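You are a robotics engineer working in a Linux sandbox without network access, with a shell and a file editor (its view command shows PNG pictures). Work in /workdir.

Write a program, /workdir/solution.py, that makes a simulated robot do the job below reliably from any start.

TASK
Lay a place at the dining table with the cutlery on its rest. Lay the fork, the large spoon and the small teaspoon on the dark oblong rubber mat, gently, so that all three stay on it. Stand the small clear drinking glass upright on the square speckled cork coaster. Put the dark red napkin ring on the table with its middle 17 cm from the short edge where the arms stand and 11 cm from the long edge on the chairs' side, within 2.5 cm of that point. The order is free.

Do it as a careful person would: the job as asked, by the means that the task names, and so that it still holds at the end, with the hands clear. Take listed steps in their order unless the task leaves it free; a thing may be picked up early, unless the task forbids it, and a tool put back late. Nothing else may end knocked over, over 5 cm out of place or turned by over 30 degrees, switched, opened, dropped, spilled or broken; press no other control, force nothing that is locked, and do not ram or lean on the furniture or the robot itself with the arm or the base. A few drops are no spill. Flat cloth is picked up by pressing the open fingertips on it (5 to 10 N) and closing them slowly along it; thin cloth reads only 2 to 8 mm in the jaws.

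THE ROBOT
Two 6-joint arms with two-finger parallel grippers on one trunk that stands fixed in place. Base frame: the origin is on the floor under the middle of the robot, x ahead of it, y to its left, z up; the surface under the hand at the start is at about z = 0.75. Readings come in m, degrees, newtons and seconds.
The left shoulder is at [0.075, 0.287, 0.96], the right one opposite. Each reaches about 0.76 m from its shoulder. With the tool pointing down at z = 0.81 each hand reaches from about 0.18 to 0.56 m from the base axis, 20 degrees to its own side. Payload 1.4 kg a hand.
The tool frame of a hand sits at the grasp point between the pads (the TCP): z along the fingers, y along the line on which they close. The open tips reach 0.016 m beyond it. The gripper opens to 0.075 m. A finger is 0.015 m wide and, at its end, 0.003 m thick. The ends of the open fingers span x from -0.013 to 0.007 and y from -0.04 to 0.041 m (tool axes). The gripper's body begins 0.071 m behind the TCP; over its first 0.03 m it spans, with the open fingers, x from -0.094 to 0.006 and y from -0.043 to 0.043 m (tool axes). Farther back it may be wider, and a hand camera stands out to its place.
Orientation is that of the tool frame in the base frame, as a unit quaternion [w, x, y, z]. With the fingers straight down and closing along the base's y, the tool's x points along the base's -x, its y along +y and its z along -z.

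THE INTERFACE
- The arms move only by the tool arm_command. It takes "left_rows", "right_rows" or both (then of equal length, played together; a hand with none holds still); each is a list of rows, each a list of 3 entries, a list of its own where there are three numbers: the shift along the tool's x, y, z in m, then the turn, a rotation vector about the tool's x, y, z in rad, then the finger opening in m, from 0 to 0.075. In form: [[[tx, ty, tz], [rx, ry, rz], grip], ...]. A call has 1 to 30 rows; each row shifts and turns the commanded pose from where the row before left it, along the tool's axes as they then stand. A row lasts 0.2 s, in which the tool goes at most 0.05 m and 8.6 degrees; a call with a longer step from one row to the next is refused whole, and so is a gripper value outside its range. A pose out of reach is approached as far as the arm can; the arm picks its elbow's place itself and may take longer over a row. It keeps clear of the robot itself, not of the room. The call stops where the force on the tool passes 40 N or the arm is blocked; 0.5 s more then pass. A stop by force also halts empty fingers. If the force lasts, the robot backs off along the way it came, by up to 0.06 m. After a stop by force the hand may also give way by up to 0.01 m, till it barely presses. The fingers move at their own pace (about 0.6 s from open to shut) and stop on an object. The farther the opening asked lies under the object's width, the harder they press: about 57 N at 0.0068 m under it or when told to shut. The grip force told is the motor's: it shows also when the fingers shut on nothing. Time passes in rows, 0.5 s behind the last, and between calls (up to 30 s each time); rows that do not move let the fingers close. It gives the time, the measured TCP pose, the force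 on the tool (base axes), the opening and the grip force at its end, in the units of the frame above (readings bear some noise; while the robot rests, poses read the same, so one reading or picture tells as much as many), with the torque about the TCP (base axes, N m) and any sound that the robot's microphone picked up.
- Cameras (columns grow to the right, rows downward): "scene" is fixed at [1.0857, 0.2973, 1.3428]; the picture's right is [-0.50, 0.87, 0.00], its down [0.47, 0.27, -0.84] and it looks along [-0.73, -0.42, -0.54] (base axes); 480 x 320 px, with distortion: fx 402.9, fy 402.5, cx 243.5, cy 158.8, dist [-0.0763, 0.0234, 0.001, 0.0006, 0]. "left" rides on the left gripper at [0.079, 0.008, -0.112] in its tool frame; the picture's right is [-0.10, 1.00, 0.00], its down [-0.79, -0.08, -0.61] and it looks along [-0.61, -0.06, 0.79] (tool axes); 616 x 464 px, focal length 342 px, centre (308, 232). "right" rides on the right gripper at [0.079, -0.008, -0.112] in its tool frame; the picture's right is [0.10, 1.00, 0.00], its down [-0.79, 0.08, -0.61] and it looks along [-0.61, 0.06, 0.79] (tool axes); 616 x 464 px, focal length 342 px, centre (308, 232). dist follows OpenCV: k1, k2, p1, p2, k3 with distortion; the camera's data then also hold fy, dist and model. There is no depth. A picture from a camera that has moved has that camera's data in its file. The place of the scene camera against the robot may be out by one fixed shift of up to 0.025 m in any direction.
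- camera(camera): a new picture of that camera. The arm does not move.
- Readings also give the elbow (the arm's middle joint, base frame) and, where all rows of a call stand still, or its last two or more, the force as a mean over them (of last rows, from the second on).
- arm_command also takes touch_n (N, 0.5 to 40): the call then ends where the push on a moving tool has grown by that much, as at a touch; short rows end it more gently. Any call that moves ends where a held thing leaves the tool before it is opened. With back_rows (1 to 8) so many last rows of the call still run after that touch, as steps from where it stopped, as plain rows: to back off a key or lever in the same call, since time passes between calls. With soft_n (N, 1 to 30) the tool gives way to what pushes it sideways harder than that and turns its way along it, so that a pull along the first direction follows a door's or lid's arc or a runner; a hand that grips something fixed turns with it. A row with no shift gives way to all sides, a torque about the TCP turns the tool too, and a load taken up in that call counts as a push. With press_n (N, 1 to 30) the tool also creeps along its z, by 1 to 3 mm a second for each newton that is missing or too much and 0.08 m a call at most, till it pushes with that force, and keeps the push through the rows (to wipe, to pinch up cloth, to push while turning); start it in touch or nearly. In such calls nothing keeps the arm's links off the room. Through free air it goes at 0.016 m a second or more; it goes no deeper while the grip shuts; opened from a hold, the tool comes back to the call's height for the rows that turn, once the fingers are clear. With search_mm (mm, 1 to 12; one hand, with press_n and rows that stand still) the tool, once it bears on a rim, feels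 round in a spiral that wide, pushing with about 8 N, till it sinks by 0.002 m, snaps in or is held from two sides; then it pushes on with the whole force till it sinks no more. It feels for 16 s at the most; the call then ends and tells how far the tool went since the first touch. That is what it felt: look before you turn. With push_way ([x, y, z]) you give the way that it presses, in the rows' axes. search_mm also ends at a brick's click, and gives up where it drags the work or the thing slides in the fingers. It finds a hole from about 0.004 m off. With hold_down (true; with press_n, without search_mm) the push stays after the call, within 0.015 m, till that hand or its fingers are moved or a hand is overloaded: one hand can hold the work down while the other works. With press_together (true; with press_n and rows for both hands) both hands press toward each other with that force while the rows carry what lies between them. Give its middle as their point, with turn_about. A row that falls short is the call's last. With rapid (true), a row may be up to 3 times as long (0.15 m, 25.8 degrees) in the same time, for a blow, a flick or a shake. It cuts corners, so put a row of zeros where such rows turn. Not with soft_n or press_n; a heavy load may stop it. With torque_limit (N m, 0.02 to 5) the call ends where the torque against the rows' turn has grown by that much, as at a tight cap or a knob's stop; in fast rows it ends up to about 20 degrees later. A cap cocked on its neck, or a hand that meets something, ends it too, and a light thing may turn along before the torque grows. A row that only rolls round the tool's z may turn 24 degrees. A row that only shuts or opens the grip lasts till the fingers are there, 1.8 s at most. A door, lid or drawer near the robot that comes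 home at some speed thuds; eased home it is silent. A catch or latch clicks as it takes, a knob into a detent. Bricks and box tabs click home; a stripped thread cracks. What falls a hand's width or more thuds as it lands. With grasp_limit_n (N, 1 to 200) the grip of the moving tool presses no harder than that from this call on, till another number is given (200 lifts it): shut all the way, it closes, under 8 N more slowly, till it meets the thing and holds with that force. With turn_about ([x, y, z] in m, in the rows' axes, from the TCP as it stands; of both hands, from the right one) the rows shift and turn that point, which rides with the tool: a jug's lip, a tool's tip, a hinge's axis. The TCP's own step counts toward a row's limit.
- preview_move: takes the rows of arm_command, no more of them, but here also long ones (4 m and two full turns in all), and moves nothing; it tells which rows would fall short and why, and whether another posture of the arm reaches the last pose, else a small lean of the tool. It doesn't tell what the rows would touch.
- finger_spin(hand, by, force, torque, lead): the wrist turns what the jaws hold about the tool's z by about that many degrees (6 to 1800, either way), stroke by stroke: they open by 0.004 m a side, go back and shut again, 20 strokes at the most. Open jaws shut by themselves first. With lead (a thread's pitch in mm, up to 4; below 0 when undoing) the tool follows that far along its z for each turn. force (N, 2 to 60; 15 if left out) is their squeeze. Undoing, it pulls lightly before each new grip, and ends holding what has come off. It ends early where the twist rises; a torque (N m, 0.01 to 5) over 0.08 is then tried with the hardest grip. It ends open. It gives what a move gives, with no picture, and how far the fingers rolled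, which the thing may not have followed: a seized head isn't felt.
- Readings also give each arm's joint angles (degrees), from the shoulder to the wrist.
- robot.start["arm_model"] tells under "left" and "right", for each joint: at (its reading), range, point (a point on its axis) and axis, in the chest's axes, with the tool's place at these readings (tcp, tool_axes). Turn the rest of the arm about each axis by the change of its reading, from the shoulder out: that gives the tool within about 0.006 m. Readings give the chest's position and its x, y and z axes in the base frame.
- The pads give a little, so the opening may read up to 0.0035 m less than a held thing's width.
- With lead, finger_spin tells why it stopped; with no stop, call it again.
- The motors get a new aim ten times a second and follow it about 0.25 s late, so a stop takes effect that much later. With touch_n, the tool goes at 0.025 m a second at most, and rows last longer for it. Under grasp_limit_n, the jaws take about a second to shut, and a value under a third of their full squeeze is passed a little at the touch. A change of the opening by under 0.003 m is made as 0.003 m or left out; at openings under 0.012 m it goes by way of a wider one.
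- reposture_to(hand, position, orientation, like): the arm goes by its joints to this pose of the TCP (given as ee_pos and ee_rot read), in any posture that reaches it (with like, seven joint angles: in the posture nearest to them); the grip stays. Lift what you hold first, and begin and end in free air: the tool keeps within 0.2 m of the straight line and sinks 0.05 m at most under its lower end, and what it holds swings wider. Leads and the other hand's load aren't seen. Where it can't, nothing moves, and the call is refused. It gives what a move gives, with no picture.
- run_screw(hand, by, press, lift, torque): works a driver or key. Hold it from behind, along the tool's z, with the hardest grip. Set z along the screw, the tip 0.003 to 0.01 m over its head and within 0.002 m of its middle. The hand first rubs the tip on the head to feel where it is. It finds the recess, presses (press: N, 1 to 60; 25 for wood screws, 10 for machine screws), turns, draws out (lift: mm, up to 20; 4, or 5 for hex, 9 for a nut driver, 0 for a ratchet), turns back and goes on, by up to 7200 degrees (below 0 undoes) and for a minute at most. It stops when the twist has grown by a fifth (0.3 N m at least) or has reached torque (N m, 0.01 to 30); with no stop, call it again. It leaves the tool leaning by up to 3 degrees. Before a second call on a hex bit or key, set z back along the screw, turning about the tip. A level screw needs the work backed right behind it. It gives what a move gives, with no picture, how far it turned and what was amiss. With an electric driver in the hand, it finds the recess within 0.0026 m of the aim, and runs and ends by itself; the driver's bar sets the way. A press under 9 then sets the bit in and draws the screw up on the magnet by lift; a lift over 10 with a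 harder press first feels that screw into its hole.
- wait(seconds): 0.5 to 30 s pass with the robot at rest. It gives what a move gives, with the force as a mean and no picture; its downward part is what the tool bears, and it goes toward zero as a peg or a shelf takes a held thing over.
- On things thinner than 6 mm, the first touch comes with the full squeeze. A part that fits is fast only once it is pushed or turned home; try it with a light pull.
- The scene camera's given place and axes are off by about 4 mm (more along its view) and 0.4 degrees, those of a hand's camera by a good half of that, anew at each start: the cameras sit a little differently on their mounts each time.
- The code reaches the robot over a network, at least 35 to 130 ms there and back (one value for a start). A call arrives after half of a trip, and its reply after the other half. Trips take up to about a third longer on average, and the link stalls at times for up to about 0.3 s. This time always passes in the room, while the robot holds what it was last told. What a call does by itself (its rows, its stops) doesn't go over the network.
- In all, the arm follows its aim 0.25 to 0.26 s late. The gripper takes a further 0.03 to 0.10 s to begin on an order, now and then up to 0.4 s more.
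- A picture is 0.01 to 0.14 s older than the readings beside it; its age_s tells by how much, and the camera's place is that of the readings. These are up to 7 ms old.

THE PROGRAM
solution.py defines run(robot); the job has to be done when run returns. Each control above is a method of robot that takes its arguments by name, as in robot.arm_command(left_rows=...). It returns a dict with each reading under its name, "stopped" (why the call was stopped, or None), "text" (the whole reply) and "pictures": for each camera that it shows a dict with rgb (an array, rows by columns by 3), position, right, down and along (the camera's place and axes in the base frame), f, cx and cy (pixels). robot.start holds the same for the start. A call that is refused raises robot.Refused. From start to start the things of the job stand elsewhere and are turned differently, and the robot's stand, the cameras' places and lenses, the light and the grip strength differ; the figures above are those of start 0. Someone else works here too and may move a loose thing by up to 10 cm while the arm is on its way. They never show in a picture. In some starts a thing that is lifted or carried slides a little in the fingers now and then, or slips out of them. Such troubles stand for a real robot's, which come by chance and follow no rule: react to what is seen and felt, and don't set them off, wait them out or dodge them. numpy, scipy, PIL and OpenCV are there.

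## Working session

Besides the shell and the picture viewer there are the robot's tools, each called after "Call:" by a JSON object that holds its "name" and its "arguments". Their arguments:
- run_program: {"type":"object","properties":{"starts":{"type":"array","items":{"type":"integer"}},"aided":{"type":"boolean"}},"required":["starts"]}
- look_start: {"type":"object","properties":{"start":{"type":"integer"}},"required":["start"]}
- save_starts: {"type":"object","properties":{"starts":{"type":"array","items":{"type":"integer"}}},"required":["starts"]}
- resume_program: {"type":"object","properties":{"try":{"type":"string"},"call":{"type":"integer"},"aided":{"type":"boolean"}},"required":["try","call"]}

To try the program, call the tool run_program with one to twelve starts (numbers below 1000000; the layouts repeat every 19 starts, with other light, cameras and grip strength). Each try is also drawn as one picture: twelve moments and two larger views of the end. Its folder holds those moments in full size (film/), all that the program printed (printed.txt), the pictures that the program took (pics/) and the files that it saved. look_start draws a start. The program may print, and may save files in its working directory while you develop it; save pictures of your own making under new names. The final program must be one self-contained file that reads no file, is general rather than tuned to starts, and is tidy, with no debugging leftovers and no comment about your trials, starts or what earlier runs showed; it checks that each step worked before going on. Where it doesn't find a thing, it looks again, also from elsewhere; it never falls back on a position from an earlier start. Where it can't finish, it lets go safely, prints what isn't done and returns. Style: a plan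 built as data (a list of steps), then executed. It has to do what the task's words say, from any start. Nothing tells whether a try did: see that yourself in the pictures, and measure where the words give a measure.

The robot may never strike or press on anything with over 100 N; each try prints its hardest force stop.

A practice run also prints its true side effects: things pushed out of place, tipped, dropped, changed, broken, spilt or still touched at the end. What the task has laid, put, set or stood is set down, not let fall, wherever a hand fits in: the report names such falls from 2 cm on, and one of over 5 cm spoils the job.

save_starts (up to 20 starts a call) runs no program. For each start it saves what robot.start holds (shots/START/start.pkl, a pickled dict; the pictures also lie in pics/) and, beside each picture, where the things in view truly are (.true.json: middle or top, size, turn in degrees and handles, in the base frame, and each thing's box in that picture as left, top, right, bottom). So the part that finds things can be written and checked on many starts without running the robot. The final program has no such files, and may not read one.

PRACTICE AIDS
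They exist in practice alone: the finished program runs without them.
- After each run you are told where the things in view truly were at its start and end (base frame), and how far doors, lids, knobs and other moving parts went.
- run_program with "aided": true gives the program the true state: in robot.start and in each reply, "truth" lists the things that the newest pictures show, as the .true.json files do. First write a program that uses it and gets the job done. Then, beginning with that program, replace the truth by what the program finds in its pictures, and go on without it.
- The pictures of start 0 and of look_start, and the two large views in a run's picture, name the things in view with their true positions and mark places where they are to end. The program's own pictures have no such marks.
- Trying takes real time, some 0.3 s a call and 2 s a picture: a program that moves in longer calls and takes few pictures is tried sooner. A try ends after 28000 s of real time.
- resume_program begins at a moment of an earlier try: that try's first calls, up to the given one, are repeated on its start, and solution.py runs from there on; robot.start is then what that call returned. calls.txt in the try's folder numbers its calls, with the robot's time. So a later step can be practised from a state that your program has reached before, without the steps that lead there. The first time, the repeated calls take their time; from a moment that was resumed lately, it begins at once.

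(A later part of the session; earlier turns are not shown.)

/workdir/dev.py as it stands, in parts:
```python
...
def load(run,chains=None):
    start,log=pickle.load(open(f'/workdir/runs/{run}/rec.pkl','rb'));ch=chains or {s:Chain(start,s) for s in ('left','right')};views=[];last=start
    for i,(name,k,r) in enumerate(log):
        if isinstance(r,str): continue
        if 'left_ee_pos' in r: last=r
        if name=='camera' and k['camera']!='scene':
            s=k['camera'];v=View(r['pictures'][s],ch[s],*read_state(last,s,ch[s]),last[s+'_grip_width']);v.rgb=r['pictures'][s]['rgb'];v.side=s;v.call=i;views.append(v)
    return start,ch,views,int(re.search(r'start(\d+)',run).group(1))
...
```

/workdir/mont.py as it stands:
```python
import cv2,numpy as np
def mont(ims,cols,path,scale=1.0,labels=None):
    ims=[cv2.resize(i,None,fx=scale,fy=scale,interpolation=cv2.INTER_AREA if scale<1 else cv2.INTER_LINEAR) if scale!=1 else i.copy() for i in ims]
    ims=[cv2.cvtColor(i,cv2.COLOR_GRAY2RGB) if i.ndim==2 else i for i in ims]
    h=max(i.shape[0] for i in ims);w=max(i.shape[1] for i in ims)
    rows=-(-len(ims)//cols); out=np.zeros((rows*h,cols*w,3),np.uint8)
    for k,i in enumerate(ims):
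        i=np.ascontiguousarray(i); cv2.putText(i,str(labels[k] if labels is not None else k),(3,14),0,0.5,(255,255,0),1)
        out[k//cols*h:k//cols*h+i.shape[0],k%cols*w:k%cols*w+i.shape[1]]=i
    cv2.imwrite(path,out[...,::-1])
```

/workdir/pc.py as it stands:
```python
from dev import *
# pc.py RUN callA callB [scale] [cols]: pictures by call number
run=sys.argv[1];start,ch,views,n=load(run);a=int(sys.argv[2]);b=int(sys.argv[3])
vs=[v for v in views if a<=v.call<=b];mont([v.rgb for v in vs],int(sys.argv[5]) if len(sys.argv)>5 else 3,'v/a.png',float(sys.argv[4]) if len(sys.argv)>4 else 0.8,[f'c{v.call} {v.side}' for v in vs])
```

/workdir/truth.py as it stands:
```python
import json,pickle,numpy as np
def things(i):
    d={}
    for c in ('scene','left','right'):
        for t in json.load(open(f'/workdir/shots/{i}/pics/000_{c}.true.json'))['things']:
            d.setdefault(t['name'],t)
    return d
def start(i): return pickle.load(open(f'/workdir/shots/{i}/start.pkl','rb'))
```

View /workdir/v/a.png

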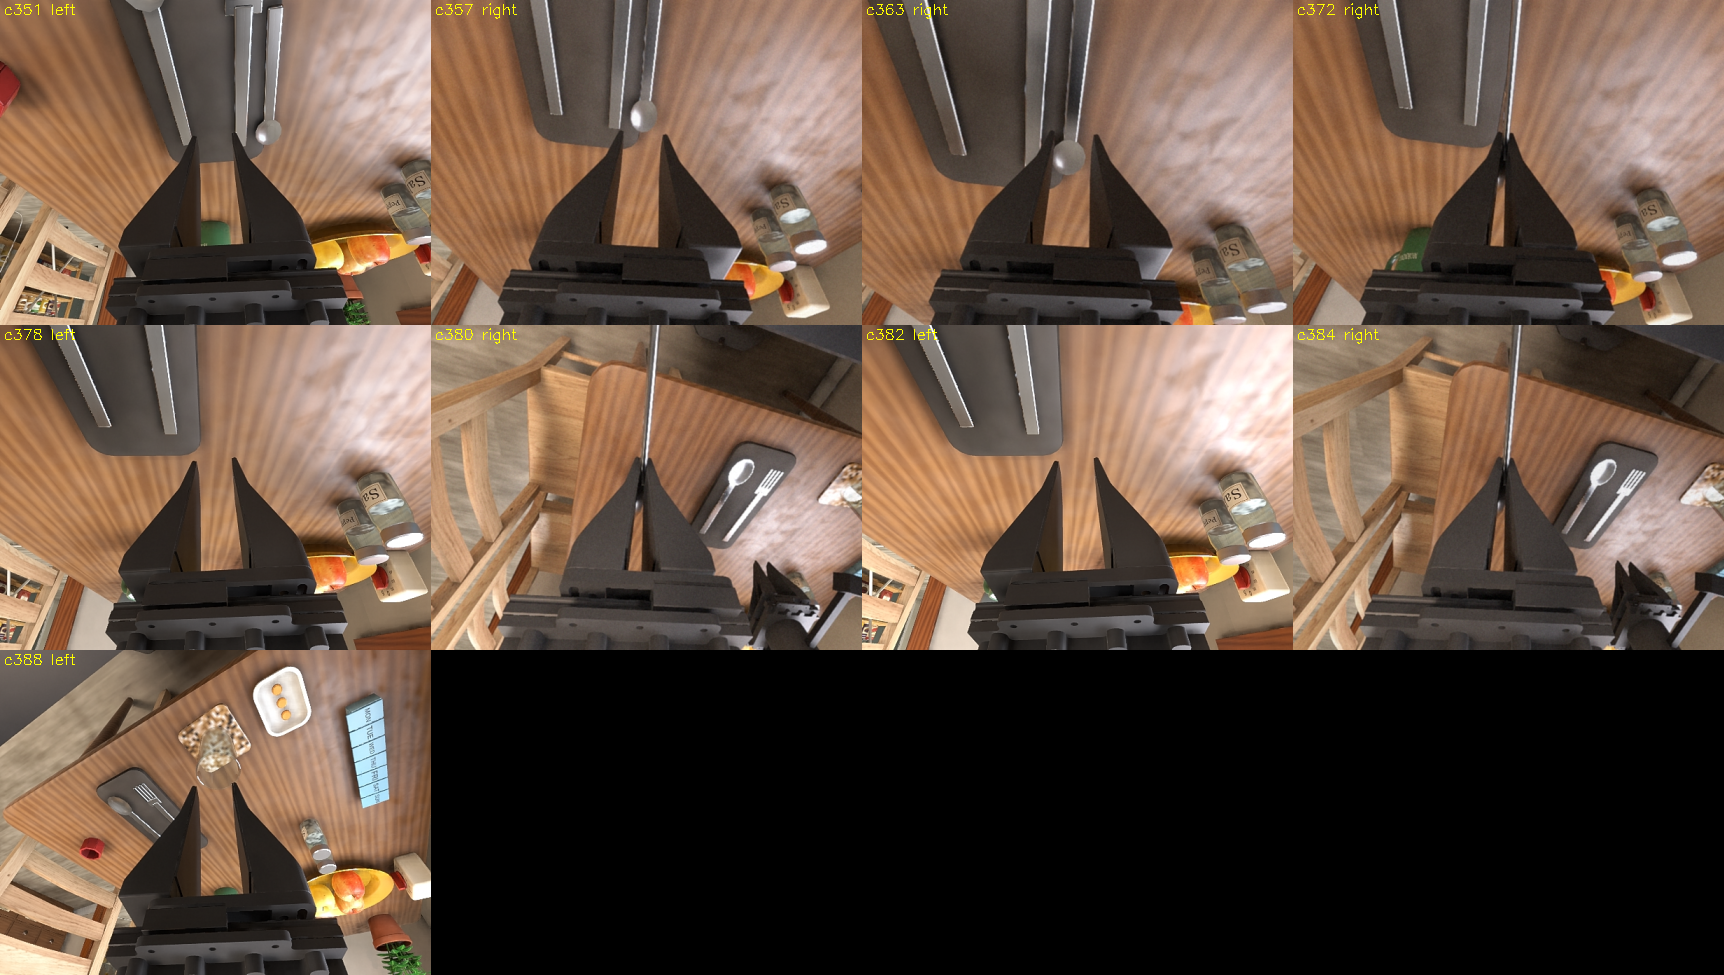

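```bash
cd /workdir
python3 - <<'E'
from dev import *
ims=[];lab=[]
for run,calls in (('020_start46',(100,112)),('020_start48',(72,80)),('020_start49',(69,77)),('020_start49',(150,158)),('020_start56',(68,76)),('020_start64',(68,76))):
    start,ch,views,n=load(run)
    for v in [v for v in views if calls[0]<=v.call<=calls[1]][:2]: ims.append(v.rgb);lab.append(f'{run[-2:]} c{v.call} {v.side}')
mont(ims,4,'v/a.png',0.75,lab)
E
```

```text
(no output)
```

View /workdir/v/a.png

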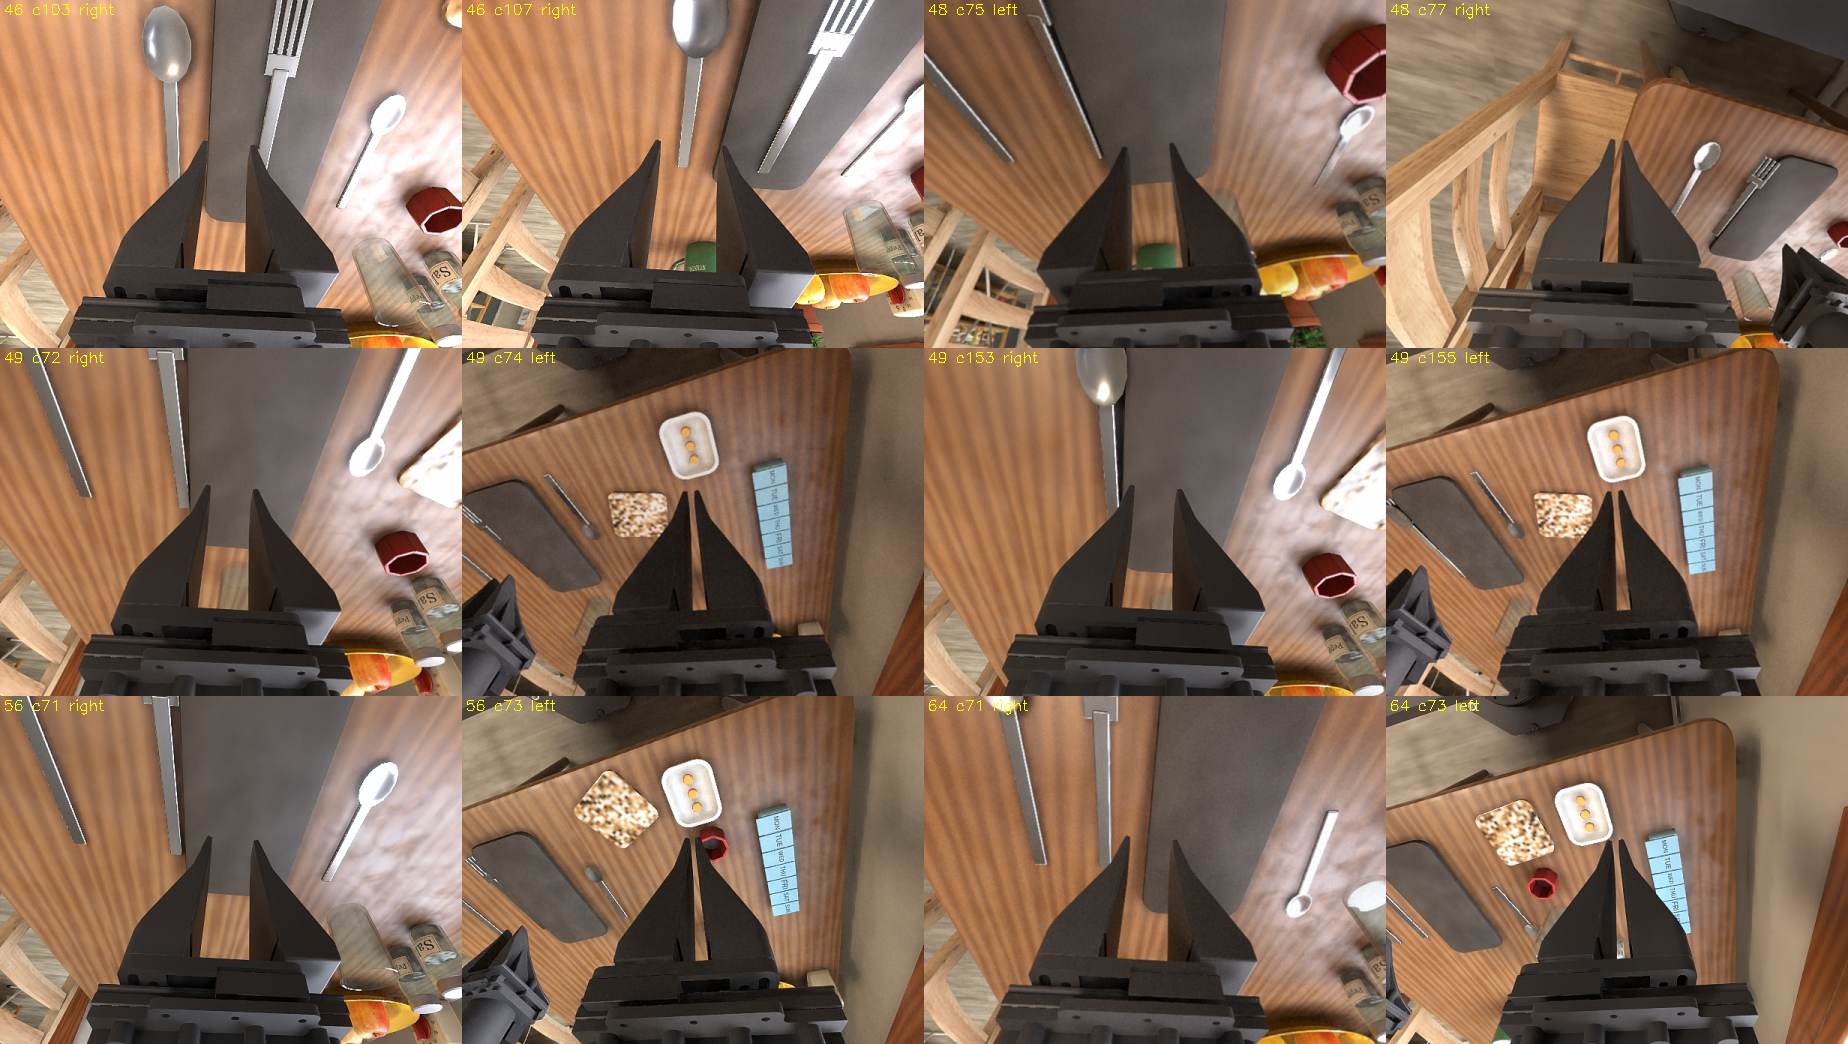

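```bash
cd /workdir && grep -l "slipped" runs/0[01]*/dev.txt runs/0[01]*/printed.txt; grep -H -B3 "slipped" runs/0[01]*/dev.txt | cut -c1-330
```

```text
runs/011_start20/dev.txt
runs/019_start46/dev.txt
runs/019_start48/dev.txt
runs/011_start20/printed.txt
runs/019_start46/printed.txt
runs/019_start48/printed.txt
runs/011_start20/dev.txt-lifted d[-1.5, -2.0, 26.3] r[-0.4, 0.1, -0.0] F[-2, 0, -2] w11.2
runs/011_start20/dev.txt-travel right 42 top 0.800
runs/011_start20/dev.txt-STOPPED t: 180.7 | left_ee_pos: [0.2765, 0.2931, 0.9728] | left_ee_rot: [0.004, 0.044, 0.999, 0.003] | left_ft_force: [-0.3, -0.4, -0.5] | left_wrist_torque: [-0.04, 0.01, 0.01] | left_grip_width: 0.0037 | left_finger_force: 0.0 | left_joint angles: [2.6, -2.9, 0.0, 108.9, 73.5, 90.3, -2.4] | left_elbow:
runs/011_start20/dev.txt:!! the spoon slipped out of the fingers
--
runs/019_start46/dev.txt-lifted d[0.0, -3.5, 22.5] r[-0.5, 0.1, 0.1] F[-1, 0, -4] w11.4
runs/019_start46/dev.txt-travel right 26 top 0.797
runs/019_start46/dev.txt-STOPPED 88 -0.01] | right_ft_force: [-0.8, -0.3, 0.5] | right_wrist_torque: [0.0, 0.0, -0.01] | right_grip_width: 0.0 | right_finger_force: 39.1 | right_joint angles: [32.3, 45.9, 0.0, 82.3, 54.3, 89.8, 32.7] | right_elbow: [0.237, -0.1881, 1.1441] | right joints allow a turn about the tool's z of: [80.0
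runs/019_start46/dev.txt:!! 90 the fork slipped out of the fingers
--
runs/019_start46/dev.txt-lifted d[-3.8, -3.4, 22.5] r[-0.0, 0.2, -0.4] F[0, 0, -3] w11.4
runs/019_start46/dev.txt-travel left 22 top 0.801
runs/019_start46/dev.txt-STOPPED 109 .001] | right_ft_force: [0.2, 0.1, 0.1] | right_wrist_torque: [-0.04, 0.02, -0.01] | right_grip_width: 0.0239 | right_finger_force: 0.0 | right_joint angles: [3.2, -10.3, 0.0, 114.1, 78.7, 90.0, -5.5] | right_elbow: [0.033, -0.302, 1.2198] | left joints allow a turn about the tool's z of: [17
runs/019_start46/dev.txt:!! 111 the fork slipped out of the fingers
--
runs/019_start48/dev.txt-down d[-0.3, -0.2, -0.2] r[-0.1, 0.2, 0.1] F[-2, -1, 4] w33.7
runs/019_start48/dev.txt-shut d[-0.1, -2.2, 0.0] r[-0.2, 0.2, 0.1] F[0, -1, 5] w11.2
runs/019_start48/dev.txt-STOPPED 66  0.022] | right_ft_force: [0.4, 0.7, 0.9] | right_wrist_torque: [0.02, 0.01, -0.02] | right_grip_width: 0.0 | right_finger_force: 40.2 | right_joint angles: [24.6, 39.1, 0.0, 96.6, 42.7, 88.0, 24.1] | right_elbow: [0.2299, -0.222, 1.1651] | right joints allow a turn about the tool's z of: [90.
runs/019_start48/dev.txt:!! 68 the spoon slipped out of the fingers
```

```bash
cd /workdir && python3 - <<'E'
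from dev import *
for run in ('011_start20','019_start46','019_start48'):
    start,log=pickle.load(open(f'runs/{run}/rec.pkl','rb'))
    for i,(n,k,r) in enumerate(log):
        if isinstance(r,dict) and r.get('stopped') and 'held' in str(r['stopped']):
            side='left' if 'left_rows' in k else 'right'
            prev=[x for x in log[:i] if isinstance(x[2],dict) and 't' in x[2] and side+'_ee_pos' in x[2]]
            print(run,i,side,r['stopped'],'rows',len(k[side+'_rows']),'t',r['t'],r[side+'_ee_pos'],r[side+'_grip_width'],r[side+'_finger_force'])
            for x in prev[-3:]: print('     ',x[0],x[2]['t'],x[2][side+'_ee_pos'],x[2][side+'_grip_width'],x[2][side+'_finger_force'])
            print([kk for kk in r if 'sound' in kk or 'heard' in kk], r['text'][-200:])
E
```

```text
011_start20 146 right stopped in row 7 (right hand): the held thing left the tool; the commanded pose is now the measured one rows 13 t 180.7 [0.3488, -0.1822, 0.7967] 0.0 45.3
      arm_command 175.2 [0.3152, -0.2683, 0.7652] 0.0112 58.9
      arm_command 177.0 [0.3132, -0.269, 0.7919] 0.0112 59.0
      wait 178.0 [0.314, -0.2687, 0.7924] 0.0112 59.1
[]  position: [0.0, 0.0001, 0.9599]
chest axes: [[1.0, 0.0, 0.0], [0.0, 1.0, 0.0], [0.0, 0.0, 1.0]]
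stopped in row 7 (right hand): the held thing left the tool; the commanded pose is now the measured one
019_start46 87 right stopped in row 6 (right hand): the held thing left the tool; the commanded pose is now the measured one rows 9 t 112.4 [0.3782, -0.07, 0.801] 0.0 39.1
      arm_command 107.1 [0.3569, -0.1262, 0.7659] 0.0342 0.2
      arm_command 108.3 [0.3568, -0.1286, 0.7659] 0.0114 54.8
      arm_command 110.0 [0.3556, -0.1296, 0.791] 0.0114 55.6
[] tion: [-0.0001, -0.0001, 0.9601]
chest axes: [[1.0, 0.0, 0.0], [0.0, 1.0, 0.0], [0.0, 0.0, 1.0]]
stopped in row 6 (right hand): the held thing left the tool; the commanded pose is now the measured one
019_start46 108 left stopped in row 5 (left hand): the held thing left the tool; the commanded pose is now the measured one rows 8 t 139.8 [0.3626, -0.0679, 0.8011] 0.0 42.2
      arm_command 134.7 [0.3546, -0.105, 0.772] 0.0334 0.0
      arm_command 135.8 [0.3552, -0.1059, 0.7717] 0.0114 55.0
      arm_command 137.6 [0.3528, -0.1055, 0.7949] 0.0114 55.0
[] ition: [-0.0001, -0.0001, 0.9601]
chest axes: [[1.0, 0.0, 0.0], [0.0, 1.0, 0.0], [0.0, 0.0, 1.0]]
stopped in row 5 (left hand): the held thing left the tool; the commanded pose is now the measured one
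019_start48 65 right stopped in row 6 (right hand): the held thing left the tool; the commanded pose is now the measured one rows 6 t 94.4 [0.3842, -0.1258, 0.7908] 0.0 40.2
      wait 89.1 [0.3839, -0.1226, 0.779] 0.0337 0.1
      arm_command 91.1 [0.3843, -0.1226, 0.766] 0.0337 0.4
      arm_command 92.3 [0.3845, -0.1247, 0.7661] 0.0112 51.5
[] ition: [0.0002, -0.0001, 0.9599]
chest axes: [[1.0, 0.0, 0.0], [0.0, 1.0, 0.0], [0.0, 0.0, 1.0]]
stopped in row 6 (right hand): the held thing left the tool; the commanded pose is now the measured one
```

```bash
cd /workdir && cp -r src src_v3 && cat surv.py plan.py truth.py; cat runs/020_start48/printed.txt; grep -v "locate .* 1 " runs/020_start48/dev.txt | grep -E "locate (fork|spoon|teasp)|survey" | cut -c1-200 | head -24; ls runs/*/rec.pkl | wc -l; du -sh runs
```

```text
from dev import *
for run in sys.argv[1:]:
    run=os.path.basename(run);start,ch,views,n=load(run);tb=Table();k=12 if run.startswith('005') else 13;sv=views[:k];by=[[v for v in sv if v.side==s] for s in ('left','right')]
    DEVLOG.clear();tb.survey(by);print(run,report(tb,n,sv));t=tb.things['table']
    if t.place is not None:
        goal=transform(t.frame(),np.array([[.17,.11,0]]))[0];m=tb.things['mat'];d=(np.linalg.inv(m.frame())@np.r_[goal,1])[:2]*np.sign(np.cos(m.place[2]))-[0,-.18]
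        print('    goal err in mat frame',d*1000,DEVLOG[0])
from dev import *
class FakeRobot:
    Refused=KeyError
    def __init__(s,start): s.start=start
for run in sys.argv[1:]:
    run=os.path.basename(run);start,ch,views,n=load(run);tb=Table();sv=views[:13];by=[[v for v in sv if v.side==s] for s in ('left','right')]
    tb.survey(by);print(run,report(tb,n,sv))
    job=Job(FakeRobot(start));job.table=tb
    for a,b in zip(job.arms,by): a.chain=b[0].chain
    for it in range(7):
        t0=time.time();DEVLOG.clear();move=job.next_move()
        if move is None: print('   end',[s.thing for s in job.pending()]);break
        step,grasp,arm,relay=move;th=tb.things[step.thing]
        c,_,end=best_transfer(arm,tb,th,step.goals(tb) if relay is None else relay,grasp[None])
        tb.put(th,end@np.linalg.inv(grasp)@th.frame())
        print('  ',step.thing,arm.side,'relay' if relay is not None else '','%s yaw %.0f->%.0f tilt %.0f q3 %.0f'%(DEVLOG[-1].split(' ',2)[2],np.degrees(arm.chain.yaw(grasp)),np.degrees(arm.chain.yaw(end)),np.degrees(np.arcsin(-grasp[2,0])),np.degrees(arm.chain.solve(grasp)[0][2])),np.round((th.place[:2]-tb.things['mat'].place[:2])*1000),'%.1fs'%(time.time()-t0))
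import json,pickle,numpy as np
def things(i):
    d={}
    for c in ('scene','left','right'):
        for t in json.load(open(f'/workdir/shots/{i}/pics/000_{c}.true.json'))['things']:
            d.setdefault(t['name'],t)
    return d
def start(i): return pickle.load(open(f'/workdir/shots/{i}/start.pkl','rb'))
Trying again: the fork slipped out of the fingers.
Looking round again: the fork is not to be seen where it was.
Trying again: the spoon slipped out of the fingers.
Trying again: the teaspoon slipped out of the fingers.
Trying again: the ring slipped out of the fingers.
Looking round again: the ring is not to be seen where it was.
Trying again: the glass slipped out of the fingers.
Not done: the spoon on the mat.
  locate fork 13 ['0.98', '0.74', '0.54'] [382.4 -69.8]
  locate spoon 13 ['0.00', '0.96', '0.43'] [ 384.4 -129.2]
  locate teaspoon 13 ['0.91', '0.22', '0.16'] [510.4 226.9]
survey [7, 6] {'table': [232, -259], 'mat': [402, 30], 'coaster': [274, 190], 'pill box': [458, 428], 'fork': [383, -69], 'spoon': [385, -129], 'teaspoon': [510, 227], 'ring': [395, 191], 'glass': [58
  locate spoon 13 ['1.10'] [-0.6 -0.5]
  locate teaspoon 13 ['1.10'] [-0.3 -1.2]
  locate fork 13 ['0.15', '0.53', '0.00'] [ -3.9 -59.8]
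  locate fork 13 ['0.15', '0.53', '0.00'] [ -3.9 -59.8]
survey [7, 6] {'table': [233, -261], 'mat': [402, 29], 'coaster': [274, 189], 'pill box': [458, 428], 'spoon': [385, -131], 'teaspoon': [510, 226], 'ring': [395, 191], 'glass': [589, 103]}
  locate fork 13 ['0.00', '0.60', '0.36'] [401.1   7.6]
  locate spoon 13 ['0.90', '0.75', '0.43'] [ 1.4 -0.5]
  locate teaspoon 13 ['0.93', '0.78', '0.43'] [2.1 4.5]
  locate fork 13 ['0.00', '0.34', '0.00'] [369.6  85. ]
survey [7, 6] {'table': [233, -258], 'mat': [402, 30], 'coaster': [274, 190], 'pill box': [459, 430], 'glass': [588, 103], 'spoon': [401, 7], 'teaspoon': [452, 104], 'ring': [395, 45]}
  locate fork 13 ['0.00', '0.66', '0.44'] [400.5   6.6]
  locate spoon 13 ['0.15', '0.48', '0.41'] [48.  31.3]
  locate teaspoon 13 ['1.05'] [3.7 5.4]
  locate spoon 13 ['0.15', '0.39', '0.28'] [-11.  -30.5]
survey [7, 6] {'table': [233, -259], 'mat': [402, 31], 'coaster': [273, 189], 'pill box': [455, 429], 'fork': [401, 7], 'ring': [403, -151], 'glass': [268, 190], 'teaspoon': [421, 31]}
  locate fork 13 ['0.87', '0.73', '0.59'] [-0.3 -1.1]
  locate spoon 13 ['0.46', '0.48', '0.36'] [445.8  31. ]
  locate teaspoon 13 ['1.08'] [-0.6 -0.5]
  locate spoon 13 ['0.46', '0.35', '0.28'] [385.7 -30.2]
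survey [7, 6] {'table': [232, -260], 'mat': [401, 30], 'coaster': [273, 189], 'pill box': [456, 429], 'fork': [401, 7], 'ring': [403, -151], 'glass': [268, 190], 'teaspoon': [421, 30]}
49
3.6G	runs
```

```bash
cd /workdir && ls -d runs/01[89]_* runs/010_* runs/011_* runs/009_* | tr '\n' ' '; time python3 surv.py runs/018_* runs/019_start{40,46,47,48,49,53,54,55,64,69,71} 2>&1 | grep -v "goal err" > base_surv.txt; cat base_surv.txt | cut -c1-200
```

```text
runs/009_start19 runs/010_start20 runs/010_start21 runs/010_start22 runs/010_start26 runs/011_start20 runs/011_start21 runs/011_start22 runs/011_start26 runs/018_start38 runs/018_start39 runs/018_start41 runs/018_start42 runs/018_start43 runs/018_start44 runs/019_start40 runs/019_start46 runs/019_start47 runs/019_start48 runs/019_start49 runs/019_start53 runs/019_start54 runs/019_start55 runs/019_start64 runs/019_start69 runs/019_start70 runs/019_start71 018_start38 tab(-8 7 -1)0.86 mat(-2 -3 -1)1.00 coa(4 3 -0)0.93 for(-2 1 -1)0.98 spo(-3 1 -1)0.98 tea(3 -0 -1)0.94 rin(4 0 -0)0.79 gla(2 -6 0)0.90
018_start39 tab(-10 8 -1)0.86 mat(-15 -11 -1)1.00 coa(7 2 -1)0.83 for(-2 1 -1)0.98 spo(-3 0 -1)0.98 tea(3 -0 -1)0.91 rin(5 -1 0)0.85 gla(5 -5 0)0.94
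018_start41 tab(-8 7 -1)0.84 mat(10 -10 -1)1.00 coa(4 2 -0)0.89 for(-2 1 -1)0.97 spo(-2 1 -0)0.96 tea(2 -0 -1)0.79 rin(4 -3 -0)0.79 gla(2 -3 0)0.94
018_start42 tab(-10 7 -1)0.85 mat(-7 -11 -1)1.00 coa(6 3 -2)0.88 for(-2 1 -1)0.98 spo(-4 0 -1)0.97 tea(3 -1 -1)0.82 rin(7 -3 -0)0.73 gla(2 -5 -0)0.94
018_start43 tab(0 2 1)0.84 mat(1 3 1)1.00 coa(-0 -1 1)0.92 for(1 0 1)0.98 spo(2 0 1)0.98 tea(-0 1 1)0.89 rin(-1 1 -0)0.76 gla(-1 2 0)0.92
018_start44 tab(-9 9 -1)0.85 mat(-9 -6 -1)1.00 coa(5 3 -1)0.92 for(-2 1 -1)0.98 spo(-3 1 -1)0.97 tea(6 -0 -2)0.89 rin(5 -3 -0)0.76 gla(4 -6 0)0.93
019_start40 tab(-8 7 -1)0.86 mat(-0 -7 -1)1.00 coa(3 3 -1)0.91 for(-1 1 -1)0.98 spo(-2 1 -1)0.96 tea(2 -0 -1)0.93 rin(5 -1 0)0.84 gla(1 -4 -0)0.90
019_start46 tab(3 -1 1)0.83 mat(1 5 1)1.00 coa(-2 -2 2)0.90 for(2 0 1)0.98 spo(4 -0 1)0.96 tea(-2 1 1)0.90 rin(-4 1 0)0.75 gla(-3 3 -0)0.95
019_start47 tab(-7 6 -1)0.87 mat(2 -11 -1)1.00 coa(4 2 -0)0.93 for(-1 1 -1)0.98 spo(-2 1 -0)0.97 tea(2 0 -0)0.90 rin(4 -1 0)0.79 gla(2 -4 -0)0.92
019_start48 tab(-0 1 1)0.87 mat(-17 -0 1)1.00 coa(-1 -1 1)0.93 for(1 1 1)0.98 spo(2 1 1)0.97 tea(-1 0 0)0.96 rin(-1 -1 -0)0.85 gla(-0 2 0)0.95
019_start49 tab(-7 6 -1)0.85 mat(-7 -5 -1)1.00 coa(4 0 -1)0.83 for(-1 1 -1)0.97 spo(-2 1 -0)0.98 tea(2 1 -1)0.91 rin(3 -2 0)0.79 gla(1 -3 0)0.92
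019_start53 tab(-6 6 -1)0.86 mat(7 -5 -1)1.00 coa(3 2 -0)0.90 for(-1 1 -1)0.98 spo(-1 1 -0)0.97 tea(2 -0 -0)0.89 rin(3 -1 -0)0.75 gla(3 -3 -0)0.88
019_start54 tab(4 -1 1)0.86 mat(1 5 1)1.00 coa(-3 -2 1)0.91 for(2 0 1)0.98 spo(5 -0 2)0.97 tea(-1 1 1)0.86 rin(-4 -0 -0)0.80 gla(-3 5 -0)0.80
019_start55 tab(-4 5 -0)0.83 mat(-9 -5 -0)1.00 coa(2 1 -0)0.93 for(-0 1 -0)0.98 spo(0 1 0)0.96 tea(2 -1 -1)0.90 rin(2 0 -0)0.78 gla(1 -3 -0)0.86
019_start64 tab(-1 2 0)0.85 mat(-14 -1 1)0.99 coa(-0 0 1)0.89 for(1 0 0)0.98 spo(2 -0 1)0.97 tea(0 1 1)0.89 rin(0 0 0)0.78 gla(0 1 -0)0.91
019_start69 tab(-9 7 -1)0.85 mat(-0 -9 -1)1.00 coa(5 3 -1)0.91 for(-2 1 -1)0.98 spo(-3 1 -1)0.95 tea(2 -1 -1)0.93 rin(4 -3 -0)0.84 gla(4 -5 -0)0.95
019_start71 tab(-8 5 -1)0.87 mat(-8 -5 -1)1.00 coa(4 1 -1)0.91 for(-1 1 -1)0.98 spo(-2 1 -1)0.97 tea(2 -3 -1)0.80 rin(5 -1 0)0.71 gla(1 -5 -0)0.94
real	6m7.717s
user	6m32.297s
sys	0m1.950s
```

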